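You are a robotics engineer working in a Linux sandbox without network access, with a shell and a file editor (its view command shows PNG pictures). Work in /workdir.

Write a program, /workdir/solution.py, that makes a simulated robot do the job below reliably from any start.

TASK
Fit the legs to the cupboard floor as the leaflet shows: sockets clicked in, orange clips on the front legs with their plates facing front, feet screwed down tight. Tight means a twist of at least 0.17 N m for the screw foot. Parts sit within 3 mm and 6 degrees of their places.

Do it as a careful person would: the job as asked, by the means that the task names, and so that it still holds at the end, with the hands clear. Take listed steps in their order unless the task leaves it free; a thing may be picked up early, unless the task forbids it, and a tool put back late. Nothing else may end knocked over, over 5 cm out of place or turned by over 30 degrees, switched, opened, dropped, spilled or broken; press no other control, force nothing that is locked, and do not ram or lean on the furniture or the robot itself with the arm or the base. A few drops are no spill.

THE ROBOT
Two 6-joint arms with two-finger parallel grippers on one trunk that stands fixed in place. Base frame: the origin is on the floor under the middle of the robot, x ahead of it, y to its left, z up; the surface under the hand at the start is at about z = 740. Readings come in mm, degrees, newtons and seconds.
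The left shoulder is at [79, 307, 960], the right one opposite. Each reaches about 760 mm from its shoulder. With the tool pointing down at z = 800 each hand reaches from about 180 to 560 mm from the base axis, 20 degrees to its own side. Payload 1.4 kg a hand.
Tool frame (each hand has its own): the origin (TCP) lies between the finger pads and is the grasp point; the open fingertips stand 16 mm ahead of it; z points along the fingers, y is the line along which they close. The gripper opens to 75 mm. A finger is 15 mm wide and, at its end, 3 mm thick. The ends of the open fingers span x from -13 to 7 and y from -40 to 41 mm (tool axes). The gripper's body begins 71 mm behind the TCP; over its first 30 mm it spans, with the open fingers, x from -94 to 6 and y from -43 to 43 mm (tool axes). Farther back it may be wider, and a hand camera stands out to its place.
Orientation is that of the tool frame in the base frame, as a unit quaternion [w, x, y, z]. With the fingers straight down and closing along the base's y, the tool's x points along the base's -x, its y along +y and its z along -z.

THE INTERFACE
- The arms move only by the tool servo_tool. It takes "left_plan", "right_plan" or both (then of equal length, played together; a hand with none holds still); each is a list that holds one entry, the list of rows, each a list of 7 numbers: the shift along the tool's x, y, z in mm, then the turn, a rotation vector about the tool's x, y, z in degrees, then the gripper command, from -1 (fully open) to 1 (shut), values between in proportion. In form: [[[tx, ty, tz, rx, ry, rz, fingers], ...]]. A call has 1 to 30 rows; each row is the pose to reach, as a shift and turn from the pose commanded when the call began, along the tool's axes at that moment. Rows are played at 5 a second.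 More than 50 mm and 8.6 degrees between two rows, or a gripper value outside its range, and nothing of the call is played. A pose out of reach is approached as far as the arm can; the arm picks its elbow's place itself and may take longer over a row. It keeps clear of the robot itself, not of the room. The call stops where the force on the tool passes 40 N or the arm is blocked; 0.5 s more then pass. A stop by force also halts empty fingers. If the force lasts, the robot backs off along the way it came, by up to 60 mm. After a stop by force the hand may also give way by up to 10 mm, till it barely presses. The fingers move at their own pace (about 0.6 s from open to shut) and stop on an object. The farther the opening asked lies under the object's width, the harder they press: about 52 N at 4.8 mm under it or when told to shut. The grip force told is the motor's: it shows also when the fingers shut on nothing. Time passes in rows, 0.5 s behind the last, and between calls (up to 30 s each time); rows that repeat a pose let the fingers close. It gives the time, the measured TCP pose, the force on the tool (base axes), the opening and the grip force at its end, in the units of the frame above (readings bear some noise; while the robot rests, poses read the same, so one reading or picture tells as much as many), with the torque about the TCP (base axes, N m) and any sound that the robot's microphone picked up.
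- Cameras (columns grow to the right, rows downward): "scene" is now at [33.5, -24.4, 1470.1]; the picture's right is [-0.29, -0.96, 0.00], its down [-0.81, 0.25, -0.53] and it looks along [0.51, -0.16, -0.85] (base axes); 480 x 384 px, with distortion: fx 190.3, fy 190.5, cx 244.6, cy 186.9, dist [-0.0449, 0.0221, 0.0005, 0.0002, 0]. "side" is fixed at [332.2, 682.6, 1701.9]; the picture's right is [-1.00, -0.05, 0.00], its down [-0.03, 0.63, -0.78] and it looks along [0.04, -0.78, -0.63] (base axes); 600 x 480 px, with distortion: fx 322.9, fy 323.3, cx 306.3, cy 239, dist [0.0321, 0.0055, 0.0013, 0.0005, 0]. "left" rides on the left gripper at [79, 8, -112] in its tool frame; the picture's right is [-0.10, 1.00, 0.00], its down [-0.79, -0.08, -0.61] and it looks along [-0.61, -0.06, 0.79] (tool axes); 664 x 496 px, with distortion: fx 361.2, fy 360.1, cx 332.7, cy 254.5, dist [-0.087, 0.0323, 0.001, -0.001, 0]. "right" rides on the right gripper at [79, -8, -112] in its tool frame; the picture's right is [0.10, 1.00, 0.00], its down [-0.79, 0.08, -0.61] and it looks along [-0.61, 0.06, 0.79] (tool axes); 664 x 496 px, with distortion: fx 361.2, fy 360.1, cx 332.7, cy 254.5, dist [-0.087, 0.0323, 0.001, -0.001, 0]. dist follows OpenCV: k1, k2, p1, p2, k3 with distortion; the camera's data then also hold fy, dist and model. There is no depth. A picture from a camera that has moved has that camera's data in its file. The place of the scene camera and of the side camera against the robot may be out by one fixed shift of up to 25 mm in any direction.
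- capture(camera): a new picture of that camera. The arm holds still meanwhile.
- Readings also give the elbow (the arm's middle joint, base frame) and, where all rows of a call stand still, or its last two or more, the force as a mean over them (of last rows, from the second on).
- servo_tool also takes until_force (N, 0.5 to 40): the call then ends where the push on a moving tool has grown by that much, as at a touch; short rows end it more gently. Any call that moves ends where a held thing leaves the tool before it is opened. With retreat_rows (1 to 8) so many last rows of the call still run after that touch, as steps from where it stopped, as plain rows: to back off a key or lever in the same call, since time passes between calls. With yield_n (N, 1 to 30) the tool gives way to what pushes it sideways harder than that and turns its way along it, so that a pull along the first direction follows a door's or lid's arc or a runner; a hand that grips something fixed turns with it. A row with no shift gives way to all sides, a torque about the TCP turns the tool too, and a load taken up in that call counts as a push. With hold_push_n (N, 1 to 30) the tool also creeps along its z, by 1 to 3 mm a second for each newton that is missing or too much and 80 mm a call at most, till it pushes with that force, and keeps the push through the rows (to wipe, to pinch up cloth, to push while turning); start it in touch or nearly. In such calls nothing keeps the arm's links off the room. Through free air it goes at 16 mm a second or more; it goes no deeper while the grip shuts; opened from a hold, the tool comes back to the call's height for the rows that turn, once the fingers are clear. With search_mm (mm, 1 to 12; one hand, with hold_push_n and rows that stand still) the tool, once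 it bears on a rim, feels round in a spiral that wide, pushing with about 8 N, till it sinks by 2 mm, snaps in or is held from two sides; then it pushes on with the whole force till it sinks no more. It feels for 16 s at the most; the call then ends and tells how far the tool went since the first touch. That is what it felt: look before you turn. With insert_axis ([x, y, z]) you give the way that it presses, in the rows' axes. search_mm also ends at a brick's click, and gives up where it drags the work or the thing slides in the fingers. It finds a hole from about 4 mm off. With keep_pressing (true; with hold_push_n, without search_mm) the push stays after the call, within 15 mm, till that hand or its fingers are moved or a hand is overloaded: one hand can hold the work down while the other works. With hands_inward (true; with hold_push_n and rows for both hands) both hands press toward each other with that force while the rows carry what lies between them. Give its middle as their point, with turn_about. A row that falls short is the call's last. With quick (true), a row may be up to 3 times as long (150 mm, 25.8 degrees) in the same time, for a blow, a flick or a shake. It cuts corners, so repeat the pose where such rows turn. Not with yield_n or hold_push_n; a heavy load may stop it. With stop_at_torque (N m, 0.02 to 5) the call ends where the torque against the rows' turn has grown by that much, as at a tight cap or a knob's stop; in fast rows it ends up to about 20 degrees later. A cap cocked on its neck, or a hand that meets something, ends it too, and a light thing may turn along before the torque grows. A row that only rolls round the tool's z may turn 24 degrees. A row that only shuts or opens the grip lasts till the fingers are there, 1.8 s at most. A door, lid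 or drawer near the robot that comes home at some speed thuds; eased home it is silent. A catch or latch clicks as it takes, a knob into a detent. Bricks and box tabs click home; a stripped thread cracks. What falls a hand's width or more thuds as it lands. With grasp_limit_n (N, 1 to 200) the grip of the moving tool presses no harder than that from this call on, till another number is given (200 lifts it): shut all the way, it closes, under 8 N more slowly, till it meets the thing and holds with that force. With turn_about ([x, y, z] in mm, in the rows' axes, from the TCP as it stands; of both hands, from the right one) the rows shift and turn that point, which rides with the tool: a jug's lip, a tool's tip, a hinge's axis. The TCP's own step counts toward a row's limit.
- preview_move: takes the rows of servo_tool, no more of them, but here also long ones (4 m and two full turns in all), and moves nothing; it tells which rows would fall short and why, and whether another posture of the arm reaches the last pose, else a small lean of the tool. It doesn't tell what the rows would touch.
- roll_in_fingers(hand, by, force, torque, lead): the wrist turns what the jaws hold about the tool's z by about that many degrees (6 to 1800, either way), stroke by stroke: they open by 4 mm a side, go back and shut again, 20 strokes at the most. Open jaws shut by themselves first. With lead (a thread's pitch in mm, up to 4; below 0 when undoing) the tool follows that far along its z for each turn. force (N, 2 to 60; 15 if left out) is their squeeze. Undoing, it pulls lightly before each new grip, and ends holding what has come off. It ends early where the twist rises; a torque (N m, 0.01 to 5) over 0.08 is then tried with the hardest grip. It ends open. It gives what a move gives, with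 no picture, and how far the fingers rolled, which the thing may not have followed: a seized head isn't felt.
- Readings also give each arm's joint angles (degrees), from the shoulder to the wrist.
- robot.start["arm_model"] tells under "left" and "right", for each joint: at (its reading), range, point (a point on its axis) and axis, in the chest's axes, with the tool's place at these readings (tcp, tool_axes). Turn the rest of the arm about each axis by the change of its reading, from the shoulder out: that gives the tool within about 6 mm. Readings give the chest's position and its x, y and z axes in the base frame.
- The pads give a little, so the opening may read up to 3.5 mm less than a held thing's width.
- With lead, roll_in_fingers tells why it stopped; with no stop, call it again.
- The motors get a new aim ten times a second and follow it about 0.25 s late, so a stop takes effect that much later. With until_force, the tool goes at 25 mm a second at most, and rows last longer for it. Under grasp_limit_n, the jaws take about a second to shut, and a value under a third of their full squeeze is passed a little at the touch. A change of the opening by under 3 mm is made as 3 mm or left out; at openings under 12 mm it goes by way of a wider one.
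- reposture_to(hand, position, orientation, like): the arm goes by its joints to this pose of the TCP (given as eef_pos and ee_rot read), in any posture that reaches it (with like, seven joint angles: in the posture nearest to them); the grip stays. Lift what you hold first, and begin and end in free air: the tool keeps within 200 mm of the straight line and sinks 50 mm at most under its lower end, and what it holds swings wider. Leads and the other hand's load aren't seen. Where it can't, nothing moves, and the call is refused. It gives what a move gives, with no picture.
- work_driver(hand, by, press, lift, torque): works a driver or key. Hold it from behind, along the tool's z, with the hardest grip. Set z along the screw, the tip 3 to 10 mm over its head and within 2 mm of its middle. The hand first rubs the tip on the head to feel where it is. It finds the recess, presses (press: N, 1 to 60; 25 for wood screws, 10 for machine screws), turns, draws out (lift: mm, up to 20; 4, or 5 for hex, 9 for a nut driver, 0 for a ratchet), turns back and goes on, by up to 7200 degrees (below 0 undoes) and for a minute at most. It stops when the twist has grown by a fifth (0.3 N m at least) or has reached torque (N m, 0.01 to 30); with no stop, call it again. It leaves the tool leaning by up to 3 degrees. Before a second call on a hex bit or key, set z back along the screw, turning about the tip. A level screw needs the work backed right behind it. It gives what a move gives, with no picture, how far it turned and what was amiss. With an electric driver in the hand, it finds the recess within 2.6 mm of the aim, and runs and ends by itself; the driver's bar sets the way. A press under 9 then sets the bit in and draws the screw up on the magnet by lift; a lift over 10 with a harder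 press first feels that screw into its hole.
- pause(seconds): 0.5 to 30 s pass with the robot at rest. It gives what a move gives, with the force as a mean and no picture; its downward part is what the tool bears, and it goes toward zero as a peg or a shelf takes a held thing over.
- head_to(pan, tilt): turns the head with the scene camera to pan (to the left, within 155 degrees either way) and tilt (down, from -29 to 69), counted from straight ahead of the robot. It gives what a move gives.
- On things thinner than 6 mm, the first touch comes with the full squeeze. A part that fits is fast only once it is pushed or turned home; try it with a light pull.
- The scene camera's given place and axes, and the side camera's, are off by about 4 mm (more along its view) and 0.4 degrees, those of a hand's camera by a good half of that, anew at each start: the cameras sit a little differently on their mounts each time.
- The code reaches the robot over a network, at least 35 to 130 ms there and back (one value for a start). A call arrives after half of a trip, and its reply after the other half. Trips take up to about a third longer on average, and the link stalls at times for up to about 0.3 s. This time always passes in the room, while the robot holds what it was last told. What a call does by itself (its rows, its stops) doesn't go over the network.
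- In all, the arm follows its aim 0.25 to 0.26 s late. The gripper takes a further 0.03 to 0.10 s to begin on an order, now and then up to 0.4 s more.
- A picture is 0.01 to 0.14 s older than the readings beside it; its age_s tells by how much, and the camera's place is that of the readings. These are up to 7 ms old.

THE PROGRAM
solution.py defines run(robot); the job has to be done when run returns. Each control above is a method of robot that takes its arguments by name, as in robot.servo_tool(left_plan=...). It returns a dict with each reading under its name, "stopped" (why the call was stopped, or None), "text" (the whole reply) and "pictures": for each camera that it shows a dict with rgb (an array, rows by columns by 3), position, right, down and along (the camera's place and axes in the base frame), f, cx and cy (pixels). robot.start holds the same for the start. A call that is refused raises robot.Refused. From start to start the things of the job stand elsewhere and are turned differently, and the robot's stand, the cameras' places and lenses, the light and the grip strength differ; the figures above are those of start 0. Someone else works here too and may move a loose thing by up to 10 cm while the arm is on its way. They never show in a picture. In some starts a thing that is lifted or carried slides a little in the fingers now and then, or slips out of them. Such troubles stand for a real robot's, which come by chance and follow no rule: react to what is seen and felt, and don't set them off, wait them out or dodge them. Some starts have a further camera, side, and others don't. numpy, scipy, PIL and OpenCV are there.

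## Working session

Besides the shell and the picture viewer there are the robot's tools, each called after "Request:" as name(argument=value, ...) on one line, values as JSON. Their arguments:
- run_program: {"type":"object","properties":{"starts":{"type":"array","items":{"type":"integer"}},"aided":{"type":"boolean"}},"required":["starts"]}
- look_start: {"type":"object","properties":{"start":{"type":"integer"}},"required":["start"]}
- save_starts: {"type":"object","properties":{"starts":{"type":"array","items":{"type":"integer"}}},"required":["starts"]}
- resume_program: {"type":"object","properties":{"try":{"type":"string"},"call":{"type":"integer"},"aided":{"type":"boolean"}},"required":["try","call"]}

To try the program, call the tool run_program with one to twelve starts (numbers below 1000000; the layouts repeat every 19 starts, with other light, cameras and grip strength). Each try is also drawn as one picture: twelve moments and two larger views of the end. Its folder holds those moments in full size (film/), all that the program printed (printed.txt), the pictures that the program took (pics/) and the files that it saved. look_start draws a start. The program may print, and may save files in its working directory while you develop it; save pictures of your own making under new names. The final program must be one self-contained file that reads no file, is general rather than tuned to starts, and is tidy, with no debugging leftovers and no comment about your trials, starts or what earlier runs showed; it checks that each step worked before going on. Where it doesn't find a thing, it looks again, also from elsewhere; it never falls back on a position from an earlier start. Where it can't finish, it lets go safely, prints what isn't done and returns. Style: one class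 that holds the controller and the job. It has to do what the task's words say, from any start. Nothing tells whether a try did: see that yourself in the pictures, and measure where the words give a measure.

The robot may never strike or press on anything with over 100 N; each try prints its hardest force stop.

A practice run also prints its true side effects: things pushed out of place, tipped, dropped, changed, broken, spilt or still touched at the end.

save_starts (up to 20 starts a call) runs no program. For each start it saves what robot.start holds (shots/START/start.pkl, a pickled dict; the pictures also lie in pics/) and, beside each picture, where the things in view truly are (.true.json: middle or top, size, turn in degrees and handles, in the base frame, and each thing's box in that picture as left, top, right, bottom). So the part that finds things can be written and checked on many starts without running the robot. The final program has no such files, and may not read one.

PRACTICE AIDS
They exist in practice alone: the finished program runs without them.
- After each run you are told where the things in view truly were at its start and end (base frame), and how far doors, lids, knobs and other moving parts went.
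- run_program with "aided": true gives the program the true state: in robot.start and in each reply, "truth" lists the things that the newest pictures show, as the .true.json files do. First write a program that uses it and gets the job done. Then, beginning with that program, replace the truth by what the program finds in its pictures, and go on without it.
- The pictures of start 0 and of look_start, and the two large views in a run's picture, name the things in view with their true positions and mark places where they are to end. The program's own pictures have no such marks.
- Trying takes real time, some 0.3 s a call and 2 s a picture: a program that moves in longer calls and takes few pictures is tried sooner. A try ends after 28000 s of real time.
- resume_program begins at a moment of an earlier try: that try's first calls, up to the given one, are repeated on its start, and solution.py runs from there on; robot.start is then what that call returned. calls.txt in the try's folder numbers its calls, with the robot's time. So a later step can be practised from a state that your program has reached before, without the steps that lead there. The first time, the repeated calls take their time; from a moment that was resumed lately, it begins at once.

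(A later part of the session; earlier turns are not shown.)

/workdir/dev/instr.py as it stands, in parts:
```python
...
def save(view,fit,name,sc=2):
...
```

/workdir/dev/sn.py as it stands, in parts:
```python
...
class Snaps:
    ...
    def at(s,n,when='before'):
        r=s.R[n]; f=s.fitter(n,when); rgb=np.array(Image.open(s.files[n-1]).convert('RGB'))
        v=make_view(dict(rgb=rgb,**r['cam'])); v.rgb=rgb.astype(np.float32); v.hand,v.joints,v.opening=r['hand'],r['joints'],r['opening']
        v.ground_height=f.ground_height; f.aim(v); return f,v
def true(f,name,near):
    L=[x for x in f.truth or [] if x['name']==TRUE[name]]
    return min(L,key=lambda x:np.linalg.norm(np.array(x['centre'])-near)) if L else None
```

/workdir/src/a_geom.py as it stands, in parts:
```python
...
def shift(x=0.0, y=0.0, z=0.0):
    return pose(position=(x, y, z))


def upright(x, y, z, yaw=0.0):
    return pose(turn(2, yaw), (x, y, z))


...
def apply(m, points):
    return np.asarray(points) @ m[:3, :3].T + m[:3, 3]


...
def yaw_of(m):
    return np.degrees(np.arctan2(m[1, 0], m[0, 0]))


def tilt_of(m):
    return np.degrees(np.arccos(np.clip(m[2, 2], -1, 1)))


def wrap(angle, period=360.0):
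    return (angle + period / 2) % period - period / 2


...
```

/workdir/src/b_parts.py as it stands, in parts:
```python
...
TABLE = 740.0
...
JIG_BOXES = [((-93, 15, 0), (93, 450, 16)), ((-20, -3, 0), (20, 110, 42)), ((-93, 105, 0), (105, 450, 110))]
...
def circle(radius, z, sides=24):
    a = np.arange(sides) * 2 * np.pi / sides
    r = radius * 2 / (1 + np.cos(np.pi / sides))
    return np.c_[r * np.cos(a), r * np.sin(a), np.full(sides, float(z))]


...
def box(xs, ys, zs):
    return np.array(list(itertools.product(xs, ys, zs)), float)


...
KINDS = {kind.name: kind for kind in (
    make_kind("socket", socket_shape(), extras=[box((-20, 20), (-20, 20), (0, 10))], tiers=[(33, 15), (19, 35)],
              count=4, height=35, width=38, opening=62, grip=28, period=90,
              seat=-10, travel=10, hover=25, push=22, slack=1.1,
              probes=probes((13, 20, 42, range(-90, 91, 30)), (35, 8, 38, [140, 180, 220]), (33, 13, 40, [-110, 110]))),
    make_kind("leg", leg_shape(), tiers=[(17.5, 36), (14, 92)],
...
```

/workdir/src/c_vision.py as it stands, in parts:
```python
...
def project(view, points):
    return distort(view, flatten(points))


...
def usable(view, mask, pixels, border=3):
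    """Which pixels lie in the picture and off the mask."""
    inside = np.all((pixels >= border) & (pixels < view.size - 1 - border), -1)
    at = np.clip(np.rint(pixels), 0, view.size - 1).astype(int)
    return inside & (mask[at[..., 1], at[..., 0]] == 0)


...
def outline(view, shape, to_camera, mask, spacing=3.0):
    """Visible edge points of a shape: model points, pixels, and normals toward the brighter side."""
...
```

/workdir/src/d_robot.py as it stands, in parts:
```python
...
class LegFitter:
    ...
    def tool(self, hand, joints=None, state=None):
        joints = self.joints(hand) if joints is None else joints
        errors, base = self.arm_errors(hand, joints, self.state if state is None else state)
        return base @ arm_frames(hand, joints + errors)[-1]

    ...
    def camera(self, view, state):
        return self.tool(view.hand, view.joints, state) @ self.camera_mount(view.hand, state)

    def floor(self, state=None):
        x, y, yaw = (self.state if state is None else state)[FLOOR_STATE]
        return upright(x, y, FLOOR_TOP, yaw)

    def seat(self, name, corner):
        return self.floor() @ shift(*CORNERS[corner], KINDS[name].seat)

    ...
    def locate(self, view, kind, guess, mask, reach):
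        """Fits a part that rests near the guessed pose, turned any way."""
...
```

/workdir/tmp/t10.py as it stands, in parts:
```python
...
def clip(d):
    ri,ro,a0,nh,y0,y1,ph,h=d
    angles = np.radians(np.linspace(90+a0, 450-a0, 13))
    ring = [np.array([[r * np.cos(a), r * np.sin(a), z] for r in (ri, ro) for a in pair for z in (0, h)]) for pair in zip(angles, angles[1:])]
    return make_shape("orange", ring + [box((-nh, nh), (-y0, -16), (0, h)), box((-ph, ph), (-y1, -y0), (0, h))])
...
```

```bash
cd /workdir; grep -n -E "SETBACK|PLAN foot|TRAVEL|SEARCHED|SETDOWN|survey" runs/019_start47/log.txt | cut -c1-170 | head -30; n=$(grep -n "SETBACK" runs/019_start47/log.txt | head -1 | cut -d: -f1); sed -n $((n-12)),$((n+25))p runs/019_start47/log.txt | cut -c1-200 | grep -v measure
```

```text
62:survey True floor [428.5 -52.5 -88.3] jig [370.9 297.8] 
274:PLAN foot [415.8 246.4] left -7.5 25.0 -> 2 cost 1.7 1.6s
391:PLAN foot [304.9 232.5] right 67.5 35.0 -> 3 cost 2.6 1.2s
494:PLAN foot [654.1 225.4] left -7.5 35.0 -> 1 cost 3.2 0.9s
590:PLAN foot [327.5 304. ] left 15.0 0.0 -> 0 cost 9.9 0.7s
595:SETBACK the fingers missed a foot # 675 p 134 1002.1
608:SEARCHED foot missing 0 2.4s
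609:PLAN foot [326.  302.2] left 52.5 20.0 -> 0 cost 11.9 0.7s
622:TRAVEL FAILED left [346.2  53.1 903.8] [319.6 301.8 796.8] # 695
623:TRAVEL FAILED left [346.2  53.1 903.8] [319.6 301.8 796.8] # 695
624:TRAVEL FAILED left [346.2  53.1 903.8] [319.6 301.8 796.8] # 695
625:TRAVEL FAILED left [346.2  53.1 903.8] [319.6 301.8 796.8] # 695
626:SETBACK the foot can't be brought over its corner # 695 p 139 1027.9
639:SETDOWN True [240.   0. 740.] # 704
641:PLAN foot [241.4   0.9] left 22.5 0.0 -> 0 cost 3.7 0.9s
  INSPECT p133 foot 1 True sup 0.88 n 249 [ 0.1 -0.4 -0.1  0.  -0.1  0. ] z 1.0 yaw 0.0 true ([369.0, -159.0, 848.0], -55.0, 0) -88.0
   settle True [-0.2 -0.6 -0.9] [ 0.2 -0.1 -0. ]  # 660
  #661 t=982.0 servo r {'grasp_limit_n': 22} F [1.5, 0.6, 1.5] Tz -0.02 w 48.9 19.5 | 
SCREWED 1 [('foot', ([369.0, -160.0, 848.0], -64.0, 0)), ('leg', ([369.0, -160.0, 809.0], 1.0, 0)), ('clip', ([361.0, -160.0, 807.0], -89.0, 0)), ('floor', ([441.0, -52.0, 749.0], -88.0, 0))]
CHECKPOINT 664 987.9 foot
PLAN foot [327.5 304. ] left 15.0 0.0 -> 0 cost 9.9 0.7s
   locate p134 foot 0 sup 0.82 n 114 [-0.2 -2.5  0. ] 0.0 true ([338.0, 303.0, 756.0], 98.0, 0)
   settle True [-3.9  1.   0.9] [-0.6  0.9 -0.1]  # 673
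  #674 t=1000.2 servo l {'grasp_limit_n': 200} F [5.3, -4.7, 15.1] Tz -0.11 w 59.2 0.0 | stops so far: 1, the hardest at 40 N stopped in row 1 (left hand): the force on the tool passed its limit at 40
  #675 t=1002.1 servo l {} F [1.0, -2.4, 2.6] Tz -0.03 w 73.4 0.2 | stops so far: 1, the hardest at 40 N
SETBACK the fingers missed a foot # 675 p 134 1002.1
  #676 t=1003.3 servo l {} F [0.3, -0.2, -1.6] Tz 0.02 w 73.6 0.1 | stops so far: 1, the hardest at 40 N
CHECKPOINT 676 1003.3 foot
  #677 t=1004.1 servo l {} F [1.8, 0.4, -1.5] Tz 0.02 w 73.6 0.1 | stops so far: 1, the hardest at 40 N
  #678 t=1007.0 servo l {} F [-1.5, -1.2, -1.8] Tz 0.04 w 73.6 0.0 | stops so far: 1, the hardest at 40 N
  #679 t=1007.8 servo l {} F [2.4, 0.9, 1.3] Tz 0.01 w 73.6 0.0 | stops so far: 1, the hardest at 40 N
  #681 t=1010.5 servo l {} F [1.8, 0.0, 1.4] Tz 0.0 w 73.6 0.1 | stops so far: 1, the hardest at 40 N
  #682 t=1012.1 servo l {} F [2.8, 0.4, 1.9] Tz -0.06 w 73.6 0.0 | stops so far: 1, the hardest at 40 N
  #684 t=1014.5 servo l {} F [-3.3, -0.8, -0.9] Tz 0.05 w 73.6 0.0 | stops so far: 1, the hardest at 40 N
FOUND foot [([326.0, 302.0], 0, 0)] 1.2s
SEARCHED foot missing 0 2.4s
PLAN foot [326.  302.2] left 52.5 20.0 -> 0 cost 11.9 0.7s
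  #686 t=1019.9 servo l {} F [-0.6, 0.6, 1.2] Tz 0.0 w 73.6 0.0 | stops so far: 1, the hardest at 40 N
   locate p138 foot 0 sup 0.95 n 114 [ 1.  -0.2  0. ] 0.0 true ([338.0, 302.0, 756.0], 97.0, 0)
  #688 t=1020.9 servo l {} F [-2.1, 0.2, 0.6] Tz -0.02 w 73.6 0.1 | stops so far: 1, the hardest at 40 N
  #689 t=1022.1 servo l {} F [-2.4, -3.4, 26.3] Tz 0.21 w 73.5 0.0 | stops so far: 1, the hardest at 40 N
  #690 t=1023.0 servo l {} F [-0.6, -7.1, 35.1] Tz 0.31 w 73.4 0.1 | stops so far: 1, the hardest at 40 N
  #691 t=1023.9 servo l {} F [0.2, -3.9, 20.2] Tz 0.1 w 73.4 0.1 | stops so far: 2, the hardest at 44 N stopped in row 1 (left hand): the force on the tool passed its limit at 44 N (the readings are f
  #692 t=1024.7 servo l {} F [-1.5, -6.5, 31.1] Tz 0.27 w 73.4 0.1 | stops so far: 2, the hardest at 44 N
   settle True [-4.3  1.   1.8] [-1.1  0.5  1. ]  # 692
  #693 t=1026.5 servo l {'grasp_limit_n': 200} F [-3.3, -2.2, 33.0] Tz 0.15 w 48.3 57.3 | stops so far: 2, the hardest at 44 N
   held p139 sup 0.32/3 n 184 [  6.5   1.8  -9.1  -2.2  -7.6   1.2 -28.7]
  #695 t=1027.9 servo l {} F [2.2, -0.3, -3.0] Tz 0.03 w 48.3 56.5 | stops so far: 2, the hardest at 44 N
```

```bash
cd /workdir; cat > tmp/t54.py <<'E'
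exec(open('/workdir/dev/sn.py').read())
S=Snaps(19,47); ims=[]
for n in (134,135,136,137,138,139):
    f,v=S.at(n,'after')
    a=np.clip((v.rgb/np.percentile(v.rgb,99))**0.7*240,0,255).astype(np.uint8).copy()
    for lo,hi in JIG_BOXES[:2]:
        B=apply(f.jig,box(*zip(lo,(hi[0],min(hi[1],150),hi[2]))))
        for i in range(8):
            for j in range(i):
                if np.sum(B[i]!=B[j])==1:
                    P=project(v,apply(v.from_world,np.linspace(B[i],B[j],12)))
                    cv2.polylines(a,[np.rint(P).astype(np.int32)],False,(255,0,0),1)
    ims.append(cv2.resize(a[::-1,::-1],None,fx=.8,fy=.8,interpolation=cv2.INTER_AREA))
Image.fromarray(np.concatenate([np.concatenate(ims[i:i+3],1) for i in (0,3)])).save('tmp/a.png')
print([(x['name'],x['centre'],x.get('size')) for x in f.truth])
E
python3 tmp/t54.py
```

```text
[('cupboard floor', [441.0, -52.0, 749.0], [300.0, 259.0, 18.0]), ('cabinet leg', [369.0, -160.0, 809.0], [35.0, 35.0, 92.0]), ('cabinet leg', [362.0, 50.0, 809.0], [35.0, 35.0, 92.0]), ('cabinet leg', [529.0, -155.0, 809.0], [35.0, 35.0, 92.0]), ('cabinet leg', [522.0, 55.0, 809.0], [35.0, 35.0, 92.0]), ('plinth clip', [354.0, 50.0, 807.0], [44.0, 46.0, 16.0]), ('plinth clip', [361.0, -160.0, 807.0], [44.0, 46.0, 16.0]), ('leg socket', [529.0, -155.0, 765.0], [52.0, 52.0, 35.0]), ('screw foot', [529.0, -155.0, 848.0], [50.0, 50.0, 32.0]), ('leg socket', [362.0, 50.0, 765.0], [52.0, 52.0, 35.0]), ('screw foot', [522.0, 55.0, 848.0], [50.0, 50.0, 32.0]), ('leg socket', [522.0, 55.0, 765.0], [52.0, 52.0, 35.0]), ('screw foot', [324.0, 302.0, 756.0], [50.0, 50.0, 32.0]), ('leg socket', [369.0, -160.0, 766.0], [52.0, 52.0, 35.0]), ('screw foot', [369.0, -160.0, 848.0], [50.0, 50.0, 32.0]), ('cracked roller', [386.0, 440.0, 789.0], [42.0,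 42.0, 42.0])]
```

View /workdir/tmp/a.png

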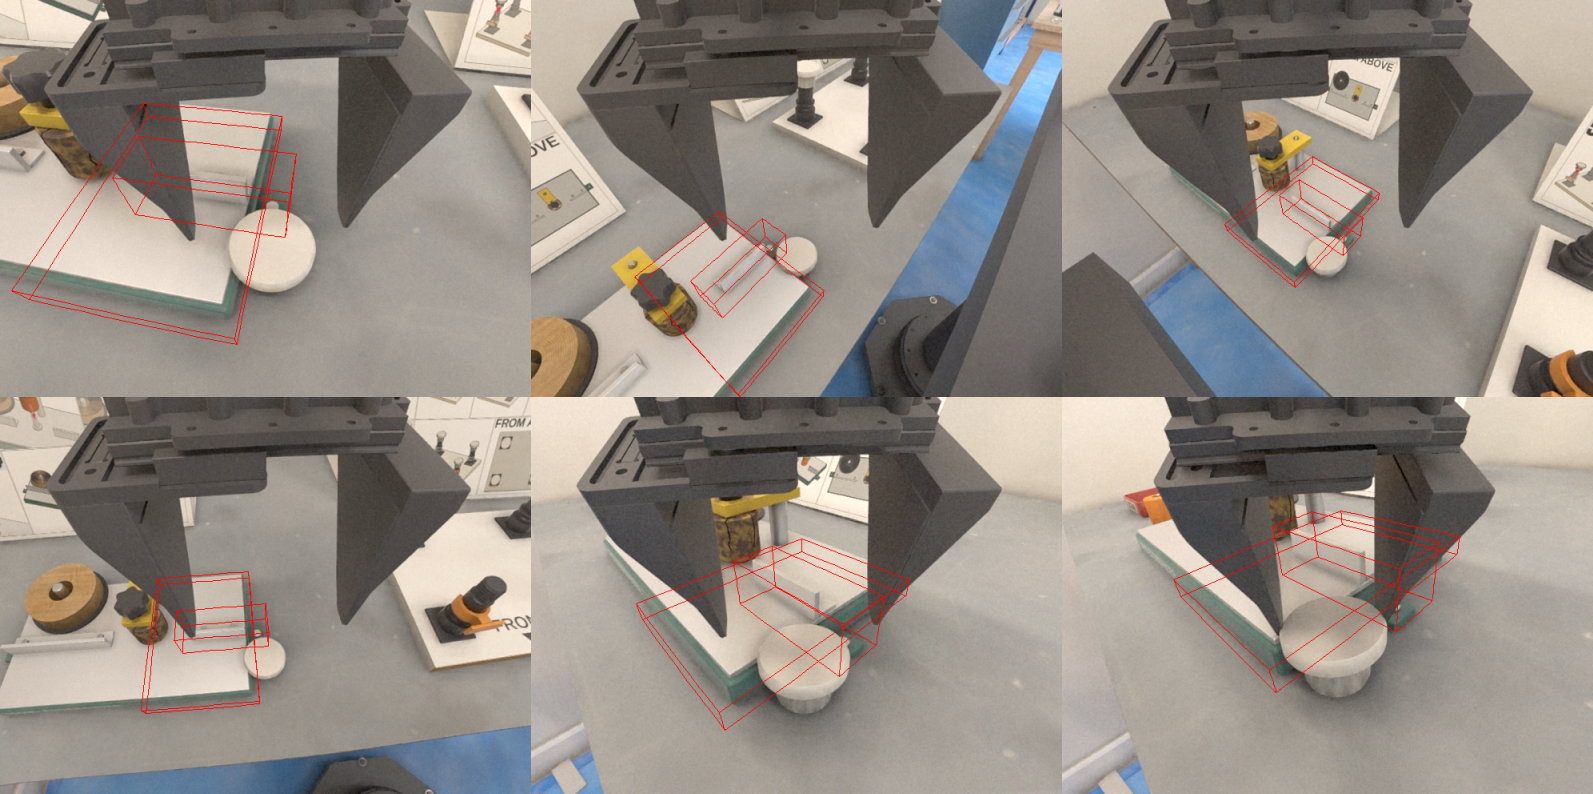

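```bash
cd /workdir; cat > tmp/t55.py <<'E'
exec(open('/workdir/dev/sn.py').read())
S=Snaps(19,47); ims=[]
BX=eval(sys.argv[1]); J=eval(sys.argv[2])
for n,(x0,y0,w) in ((134,(0,80,420)),(138,(60,120,420)),(137,(0,160,420)),(135,(40,200,420))):
    f,v=S.at(n,'after')
    a=np.clip((v.rgb/np.percentile(v.rgb,99))**0.7*240,0,255).astype(np.uint8).copy()
    a=cv2.resize(a,None,fx=2,fy=2,interpolation=cv2.INTER_CUBIC)
    for lo,hi in BX:
        B=apply(shift(*J,TABLE),box(*zip(lo,(hi[0],min(hi[1],450),hi[2]))))
        for i in range(8):
            for j in range(i):
                if np.sum(B[i]!=B[j])==1:
                    P=project(v,apply(v.from_world,np.linspace(B[i],B[j],22)))
                    cv2.polylines(a,[np.rint(P*2+.5).astype(np.int32)],False,(255,0,0),1)
    a=np.pad(a[::-1,::-1],((0,200),(0,0),(0,0)))
    ims.append(a[2*y0:2*y0+620,2*x0:2*x0+2*w])
Image.fromarray(np.concatenate([np.concatenate(ims[i:i+2],1) for i in (0,2)])).save('tmp/a.png')
print(f.jig[:2,3],f.floor()[:3,3])
E
python3 tmp/t55.py "[((-80,18,0),(80,400,26)),((-3,22,26),(3,100,44)),((-12,-3,0),(12,18,5))]" "(374,299)"
```

```text
[370.9 297.8] [427.1 -52.1 758. ]
```

View /workdir/tmp/a.png

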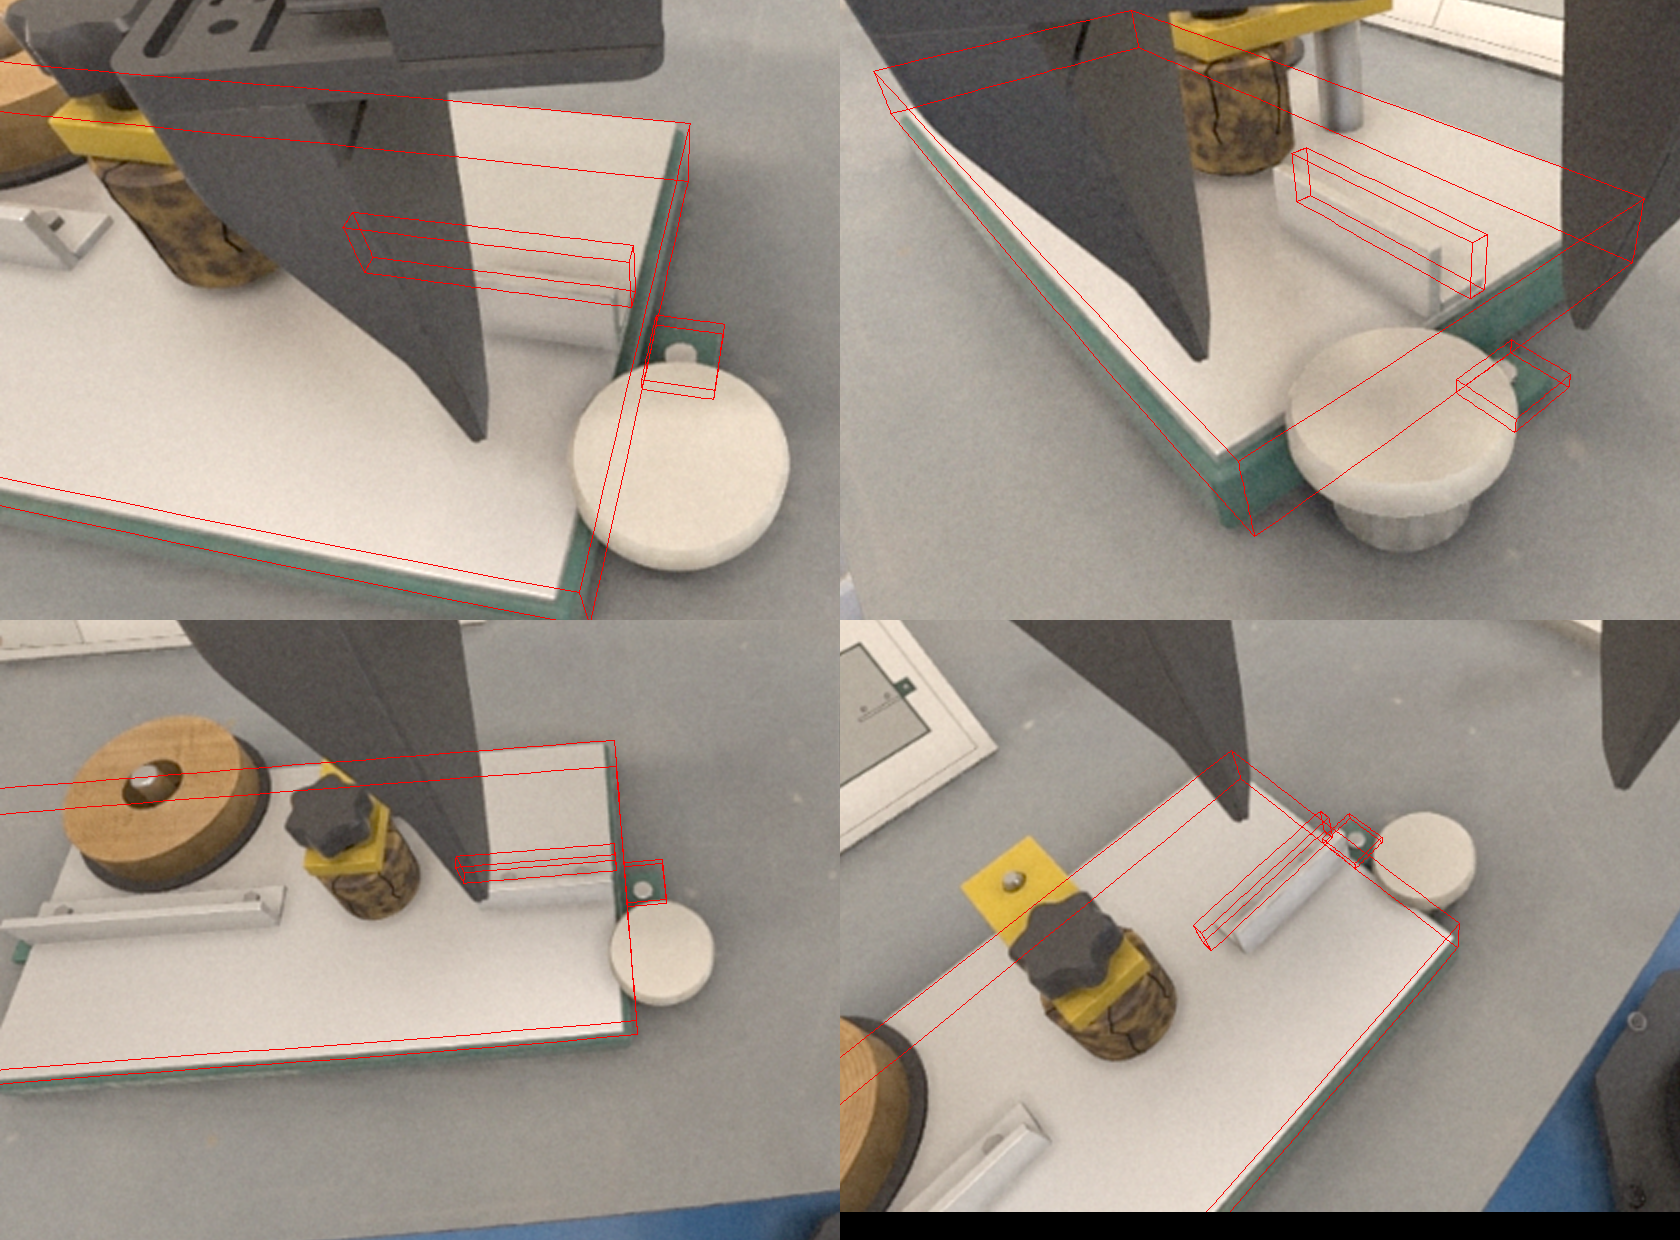

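```bash
cd /workdir; n=$(grep -n "SETBACK" runs/019_start21/log.txt | head -1 | cut -d: -f1); m=$(head -$n runs/019_start21/log.txt | grep -n "^PLAN" | tail -1 | cut -d: -f1); sed -n $m,$((m+34))p runs/019_start21/log.txt | cut -c1-190 | grep -v "^  #"; echo ...; sed -n $((n-5)),$((n+34))p runs/019_start21/log.txt | cut -c1-190 | grep -v -E "^  #|measure"; cat tmp/t22.py
```

```text
PLAN leg [ 203.8 -325.5] right -7.5 -20.0 -> 1 cost 8.2 0.5s
   locate p61 leg 0 sup 0.98 n 84 [-1.9  0.7  0. ] -43.7 true ([204.0, -326.0, 786.0], -94.0, 0)
   settle True [ 0.1 -0.1 -0.5] [-0.1 -0.3  0.1]  # 211
   held p62 sup 0.92/1 n 65 [-0.4  0.   0.1  0.1  0.6  0.   0.4]
PICKED right leg w 26.7 # 214 294.6
   held p63 sup 0.94/1 n 65 [-0.3  0.   0.1 -0.  -0.2 -0.   0.5]
   measure p63 r sup 0.91 n 559 surprise 2.2 [-0.7 -1.   0.  -0.2  0.   0.3]
   held p64 sup 1.00/1 n 21 [ 0.  -0.  -0.  -0.  -0.  -0.   0.2]
   measure p64 r sup 0.89 n 368 surprise 1.6 [ 1.   0.8 -0.4 -0.  -0.1 -0.1]
   settle True [0.1 0.7 0.2] [-0.1  0.1 -0.3] rel [-0.9  0.2 25.2] yaw 0.3 tilt 0.2 # 219
   held p65 sup 1.00/1 n 21 [ 0.  -0.  -0.1 -0.  -0.  -0.  -0.2]
   measure p65 r sup 0.89 n 357 surprise 2.2 [-0.5 -0.4 -0.2 -0.1 -0.  -0. ]
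   settle True [-0.  -0.  -0.3] [0.1 0.  0.1] rel [ 0.1 -0.1 21.7] yaw -0.1 tilt 0.1 # 224
  PUSH 14 rel [-3.  -3.3 19.7] yaw -0.0 tilt 1.0 snap # 225
   settle True [-0.2 -0.2  0.6] [-0.1 -0.1  0.2] rel [ 0.3  0.3 22.6] yaw -0.2 tilt 0.2 # 227
  PUSH 14 rel [-0.5 -0.8 19.6] yaw -0.4 tilt 0.4 snap # 228
   settle True [-0.2  0.3  0.1] [ 0.4 -0.2 -0.1] rel [-0.7 -0.3 22.1] yaw 0.2 tilt 0.4 # 231
  PUSH 14 rel [-2.8 -4.  19.6] yaw 0.2 tilt 1.0 snap # 232
   settle True [-0.5 -0.  -0.1] [ 0.3 -0.1  0.2] rel [ 0.3 -0.7 24.9] yaw -0.0 tilt 0.4 # 234
   held p66 sup 1.00/1 n 21 [ 0.1 -0.   0.  -0.  -0.1 -0.  -0.1]
   measure p66 r sup 0.89 n 358 surprise 1.4 [ 0.4  0.2  0.1 -0.  -0.  -0.1]
   settle True [ 0.4 -0.1 -0.1] [ 0.1 -0.1 -0.3] rel [-0.2  1.6 21.9] yaw 0.3 tilt 0.1 # 237
  PUSH 14 rel [-2.1 -0.3 19.5] yaw 0.2 tilt 0.7 snap # 238
   settle True [-0.5 -0.3  0.1] [-0.1 -0.2 -0.1] rel [ 1.2 -1.4 22.1] yaw 0.1 tilt 0.3 # 244
  PUSH 14 rel [-0.1 -2.5 19.7] yaw -0.1 tilt 0.4 snap # 245
   settle True [0.2 0.3 0.5] [ 0.  -0.  -0.1] rel [-1.9  0.2 22.5] yaw 0.1 tilt 0.0 # 248
  PUSH 14 rel [-3.8 -0.8 19.5] yaw -0.1 tilt 0.5 snap # 249
   settle True [ 0.3 -0.2 -0.4] [-0.2 -0.1  0. ] rel [ 0.2  0.5 24.6] yaw -0.1 tilt 0.2 # 251
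...
  PUSH 14 rel [-2.5 -5.5 19.6] yaw -0.4 tilt 1.4 snap # 303
   settle True [ 0.  -0.3 -0.6] [ 0.1  0.1 -0. ] rel [-0.1  2.6 21.4] yaw 0.1 tilt 0.2 # 307
  PUSH 14 rel [-7.7 -1.8 19.4] yaw -0.4 tilt 2.6 snap # 308
SETBACK the leg would not go in # 309 p 69 384.4
   held p70 sup 0.98/1 n 51 [-1.2  0.1 -0.4 -0.1 -2.3 -0.1  0. ]
   settle True [0.1 0.3 0. ] [-0.2 -0.2 -0.5] rel [104.2 -79.5   3. ] yaw -3.8 tilt 0.5 # 316
  PUSH 8 rel [-101.5  -76.5    3. ] yaw -3.6 tilt 1.5 snap # 317
SETDOWN True [ 330.9 -105.3  758. ] # 319
CHECKPOINT 319 402.6 leg
PLAN leg [ 333.8 -109.1] right 22.5 15.0 -> 1 cost 1.7 0.6s
   locate p71 leg 0 sup 0.99 n 126 [ 0.9  0.7 -0. ] -38.0 true ([335.0, -110.0, 804.0], 52.0, 0)
   settle True [-0.  -0.5 -0.8] [ 0.2 -0.2  0.1]  # 324
   held p72 sup 0.99/1 n 94 [ 0.2  0.   0.2 -0.1 -0.4  0.   0.4]
PICKED right leg w 26.5 # 327 413.3
   held p73 sup 1.00/1 n 89 [ 0.1 -0.  -0.1 -0.1 -0.2  0.   0.1]
   held p74 sup 1.00/1 n 63 [ 0.1 -0.  -0.  -0.   0.1  0.  -0.1]
   settle True [ 0.   0.7 -0.8] [ 0.   0.  -0.1] rel [-0.6  0.1 24.2] yaw 0.1 tilt 0.1 # 333
   held p75 sup 1.00/1 n 46 [-0. -0.  0. -0. -0.  0. -0.]
   settle True [0.5 0.  0. ] [ 0.   0.  -0.1] rel [ 0.   0.5 22. ] yaw 0.0 tilt 0.1 # 336
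  PUSH 14 rel [ 0.1 -0.2 -0. ] yaw -0.0 tilt 0.2 snap # 337
  INSPECT p76 leg 1 True sup 0.99 n 81 [-0.1 -0.6 -0.1  0.2  0.2 -3.5] z -0.1 yaw -3.5 true ([259.0, -219.0, 809.0], 94.0, 0) -86.0
CHECKPOINT 340 426.6 clip
PLAN clip [ 424.6 -403.4] right -45.0 15.0 -> 0 cost 1.5 1.1s
   locate p77 clip 0 sup 0.97 n 217 [-1.9 -2.8  0. ] -0.3 true ([419.0, -399.0, 748.0], -140.0, 0)
   settle True [ 0.7 -0.3  1.1] [-0.1 -0.  -0. ]  # 345
   held p78 sup 0.98/1 n 170 [ 0.5 -0.  -0.3 -0.1 -0.2  0.   0.2]
PICKED right clip w 35.4 # 348 440.1
   held p79 sup 0.97/1 n 172 [-0.   0.   0.2 -0.  -0.1  0.  -0. ]
exec(open('/workdir/dev/sn.py').read())
MID={'socket':17.5,'leg':46,'clip':8,'foot':16}; UNDER={'leg':'socket','clip':'leg','foot':'leg'}
rows=[]
run=int(sys.argv[1])
for st in sys.argv[2:]:
    S=Snaps(run,st); last={}
    for n,r in S.R.items():
        f=S.fitter(n,'after'); p=f.held[r['hand']]
        if p is None or p.name not in UNDER: continue
        T=f.tool(r['hand'],r['joints']); P=T@p.grasp
        c=min(range(4),key=lambda c:np.linalg.norm((f.seat(p.name,c)-P)[:2,3]))
        if np.linalg.norm((f.seat(p.name,c)-P)[:2,3])>8: continue
        u=UNDER[p.name]; U=apply(f.seat(u,c),[0,0,MID[u]]); M=apply(P,[0,-6*(p.name=='clip'),MID[p.name]])
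        a,b=true(f,p.name,M),true(f,u,U)
        if a is None or b is None or np.linalg.norm(np.array(b['centre'])-U)>30: continue
        e=(np.array(a['centre'])-b['centre'])-(M-U)
        cam=(T@f.camera_mount(r['hand'],f.state))[:3,3]; d=M-cam; h=d[:2]/np.linalg.norm(d[:2]); el=np.degrees(np.arctan2(-d[2],np.linalg.norm(d[:2])))
        rows.append((p.name,st,c,n,el,e[:2]@h,e[:2]@[-h[1],h[0]],e[2],a['tilt']))
for name in UNDER:
    R=[r for r in rows if r[0]==name]; A=np.array([r[4:8] for r in R],float)
    print(name,len(R),'mean',A[:,1:].mean(0).round(2).tolist(),'sd',A[:,1:].std(0).round(2).tolist())
    if name=='foot':
        for r in sorted(R,key=lambda r:r[4]): print('  ',r[1:4],np.array(r[4:]))
```

```bash
cd /workdir; cat > tmp/t56.py <<'E'
exec(open('/workdir/dev/sn.py').read())
S=Snaps(19,21); ims=[]
for n in (62,63,64,65,66,67,68,69,70):
    f,v=S.at(n,'after'); p=f.held['right']; P=f.tool('right',v.joints)@p.grasp
    M=apply(P,[0,0,46]); U=apply(f.seat('socket',1),[0,0,17.5]); a,b=true(f,'leg',M),true(f,'socket',U)
    print(n,(M-U).round(1),np.array(a['centre'])-b['centre'],a['tilt'],round(tilt_of(P),1),a['yaw'],b['yaw'],np.sqrt(np.diag(p.spread)).round(2))
    if n in(62,63,64,70):
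        im=np.clip((v.rgb/np.percentile(v.rgb,99))**0.5*240,0,255).astype(np.uint8).copy()
        for shape,T in((p.kind.shape,v.from_tool@p.grasp),(KINDS['socket'].shape,v.from_world@f.seat('socket',1))):
            _,px,_=outline(v,shape,T,v.robot*0)
            for q in px: cv2.circle(im,tuple(np.rint(q).astype(int)),0,(255,0,0),-1)
        ims.append(cv2.resize(im[::-1,::-1][120:420,180:480],None,fx=1.4,fy=1.4,interpolation=cv2.INTER_CUBIC))
Image.fromarray(np.concatenate(ims,1)).save('tmp/a.png')
E
python3 tmp/t56.py
```

```text
62 [ -55.5 -108.1   20.3] [ -55. -108.   20.] 0 0.6 -94.0 -86.0 [0.9 0.2 1.2 0.3 0.7 0.7 2.2]
63 [36.9 54.7 89.7] [37. 54. 90.] 0 0.3 -133.0 -86.0 [0.7 0.1 0.9 0.3 0.6 0.7 1.7]
64 [-3.6  1.6 88. ] [-2.  1. 88.] 0 0.1 -133.0 -86.0 [0.7 0.1 0.9 0.3 0.7 0.7 1.8]
65 [ 0.4  0.3 68.9] [ 2.  0. 69.] 0 0.3 -133.0 -86.0 [0.8 0.2 0.9 0.3 0.8 0.7 1.8]
66 [-0.8  0.2 68.2] [ 1.  0. 69.] 1 0.3 -133.0 -86.0 [0.8 0.2 0.9 0.3 0.9 0.7 1.9]
67 [ 0.   0.2 67.8] [ 2.  0. 69.] 1 0.4 -133.0 -86.0 [0.8 0.2 1.  0.3 1.  0.7 1.9]
68 [ 0.5 -0.1 69.1] [ 3. -1. 70.] 2 0.3 -132.0 -86.0 [0.9 0.2 1.  0.3 1.  0.7 1.9]
69 [ 0.8 -1.8 68.5] [ 3. -3. 70.] 3 0.4 -133.0 -86.0 [0.9 0.2 1.  0.4 1.1 0.7 1.9]
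70 [ 70.8 112.4  64.8] [ 71. 112.  66.] 3 2.5 43.0 -86.0 [0.7 0.1 0.9 0.3 0.6 0.7 1.7]
```

View /workdir/tmp/a.png

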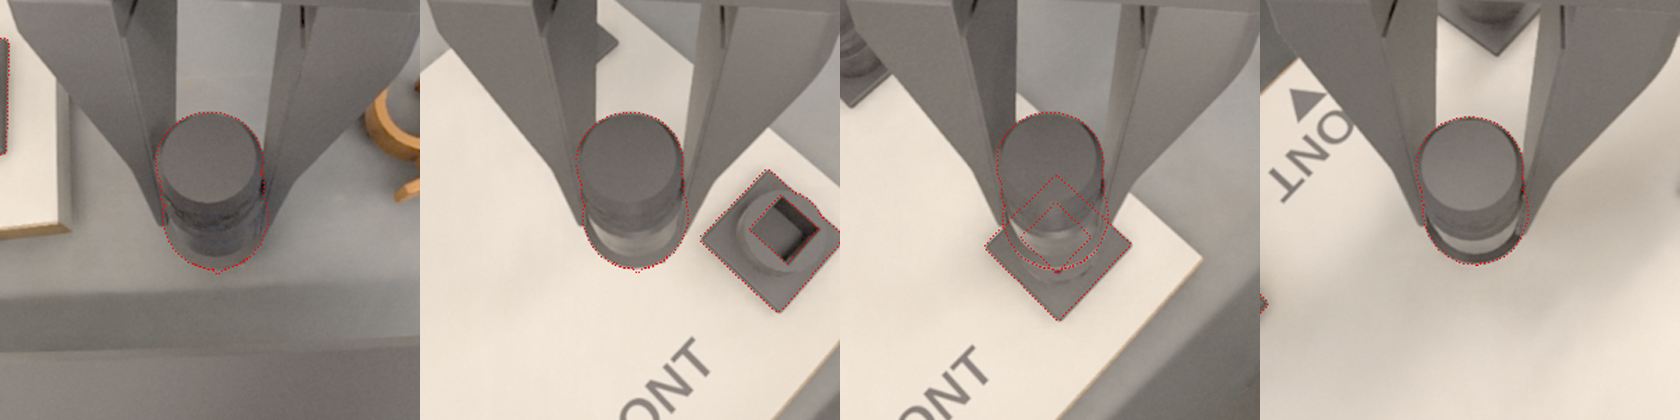

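```bash
cd /workdir; cat > tmp/t57.py <<'E'
exec(open('/workdir/dev/sn.py').read())
rows=[]
for run,sts in ((19,(33,23,21,20,38,47)),(18,(20,21,27,24))):
  for st in sts:
    S=Snaps(run,st)
    for n in sorted(S.R):
        if n>85: break
        f,v=S.at(n,'after')
        if not f.floor_known: continue
        F=true(f,'floor',f.floor()[:3,3])
        if F is None: continue
        for x in f.truth:
            if x['name']!='cabinet leg' or x['centre'][2]>790 or x['tilt']: continue
            c=np.array(x['centre'])-[0,0,46]; c[:2]+=f.floor()[:2,3]-F['centre'][:2]
            g=upright(*c,0); k=KINDS['leg']; d=c-v.camera[:3,3]
            if usable(v,v.robot,project(v,apply(v.from_world@g,np.concatenate(k.solids)))).mean()<.85 or np.linalg.norm(d)>450: continue
            if f.held[v.hand] is not None: continue
            fit=f.locate(v,k,g,v.robot,14)
            if fit.support>.6: rows.append((np.degrees(np.arctan2(np.hypot(*d[:2]),-d[2])),np.linalg.norm(d),wrap(yaw_of(fit.pose)-x['yaw'],90),fit.support,np.sqrt(fit.covariance[5,5])))
R=np.array(rows); np.save('tmp/slant.npy',R)
for a,b in zip([0,8,12,16,20,24,28,34,42],[8,12,16,20,24,28,34,42,90]):
    r=R[(R[:,0]>=a)&(R[:,0]<b)]; print(a,b,len(r),'bad',(abs(r[:,2])>8).sum(),'med',np.median(abs(r[:,2])).round(1) if len(r) else '', 'sd',np.median(r[:,4]).round(1) if len(r) else '')
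print(R[abs(R[:,2])>8].round(2))
E
python3 tmp/t57.py
```

```text
0 8 5 bad 3 med 18.6 sd 2.5
8 12 4 bad 0 med 1.2 sd 1.9
12 16 8 bad 1 med 0.7 sd 1.8
16 20 19 bad 1 med 0.3 sd 1.6
20 24 18 bad 0 med 0.8 sd 1.8
24 28 24 bad 0 med 0.5 sd 1.5
28 34 56 bad 0 med 0.6 sd 1.4
34 42 40 bad 0 med 0.9 sd 1.7
42 90 47 bad 1 med 0.9 sd 1.6
[[  6.3 358.5  37.6   1.    2.4]
 [ 70.4 431.2 -42.    0.8   2.2]
 [  6.3 359.   18.6   1.    3.7]
 [  7.1 356.6 -26.6   1.    2.3]
 [ 19.2 257.1  32.3   0.9   2.5]
 [ 13.3 365.1  23.1   0.7   2.9]]
```

```bash
cd /workdir; cat tmp/t28.py; for r in 18 19; do python3 tmp/t28.py $r $(ls -d runs/0${r}_* | sed 's/.*start//' ) 2>&1 | cut -c1-220; done
```

```text
exec(open('/workdir/dev/sn.py').read())
run=int(sys.argv[1])
for st in sys.argv[2:]:
    S=Snaps(run,st); H={}
    for n,r in S.R.items():
        f=S.fitter(n,'after'); fl=true(f,'floor',np.zeros(3))
        if fl is None: continue
        for p in f.parts:
            if p.corner is None or p.name not in('leg','clip'): continue
            M=f.pose_of(p)[:3,3]+[0,0,46 if p.name=='leg' else 8]; t=true(f,p.name,M)
            if t is None or np.linalg.norm(t['centre']-M)>20: continue
            H.setdefault((p.name,p.corner),[round(yaw_of(p.pose),1)]).append(int(wrap(t['yaw']-fl['yaw'],90)))
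    for k,v in sorted(H.items()):
        if k[1]<2: print(st,k,'est',v[0],'true',[a for a,b in itertools.groupby(v[1:]) if len(list(b))>1 or a==v[1]])
20 ('clip', 0) est 2.5 true [3, 0, 0]
20 ('clip', 1) est 2.9 true [3, 0, -2, -3]
20 ('leg', 0) est -0.8 true [0, -1]
20 ('leg', 1) est -0.7 true [0, 0, -1, 0, -1]
21 ('clip', 0) est 2.1 true [2, 1, 0, 0]
21 ('clip', 1) est 2.6 true [3, 4, 3, 2, 1, -1]
21 ('leg', 0) est -3.8 true [0, -1]
21 ('leg', 1) est -0.5 true [-1, 0, -1, -2, -1, -2, -1]
23 ('clip', 0) est 2.9 true [3, 2, 0, -1]
23 ('clip', 1) est 2.8 true [3, 2, 1, 0]
23 ('leg', 0) est -0.9 true [0, -1]
23 ('leg', 1) est 3.5 true [0, 0, -1, 0, -1]
24 ('clip', 0) est 3.3 true [3, 1, 0]
24 ('clip', 1) est 2.9 true [3, 2, 1, 0, 0]
24 ('leg', 0) est -2.3 true [0, -1, -1, -2, -1]
24 ('leg', 1) est -0.5 true [1, 0, -2, -1, -1]
27 ('clip', 0) est 2.9 true [2, 0, -1]
27 ('clip', 1) est 2.9 true [2, 0, -1]
27 ('leg', 0) est 0.0 true [0, -2]
27 ('leg', 1) est 0.7 true [0, -2, -2, -2]
33 ('leg', 0) est -3.4 true [0]
33 ('leg', 1) est -1.8 true [0]
20 ('clip', 0) est 2.6 true [3, 1, 0]
20 ('clip', 1) est 3.4 true [4, 3, 1, 0, -4]
20 ('leg', 0) est 0.6 true [1, 0, -1]
20 ('leg', 1) est -0.9 true [0, 0, 0, 0, -1]
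21 ('clip', 0) est 3.4 true [3, 2, 1]
21 ('clip', 1) est 2.8 true [3, 4, 2, 1, -1, -1]
21 ('leg', 0) est 2.0 true [0, -1]
21 ('leg', 1) est -3.5 true [0, -2, -1, -1, -2]
23 ('clip', 0) est 2.8 true [3, 2, 1, 0, -1]
23 ('clip', 1) est 2.7 true [3, 1, 0]
23 ('leg', 0) est 1.9 true [0, -1, -1, -2]
23 ('leg', 1) est 2.2 true [-1, 0, -1, -2, -1, -2, -1]
33 ('leg', 0) est -2.1 true [0]
33 ('leg', 1) est -0.5 true [1, 0]
38 ('clip', 0) est 3.3 true [3, 5, 4, 3, 2]
38 ('clip', 1) est 3.9 true [4, -1, -2, -5]
38 ('leg', 0) est -0.3 true [0, -1, -2, -1]
38 ('leg', 1) est -0.3 true [0, -1, -1, 0, -1, -2]
47 ('clip', 0) est 3.0 true [3, 1, 1]
47 ('clip', 1) est 3.0 true [3, 2, 1, 0, 0, -1]
47 ('leg', 0) est 1.2 true [-1, 0, -1, 0, -1, -2, -1, -2]
47 ('leg', 1) est -2.8 true [0, -1, 0, -1, -1]
```

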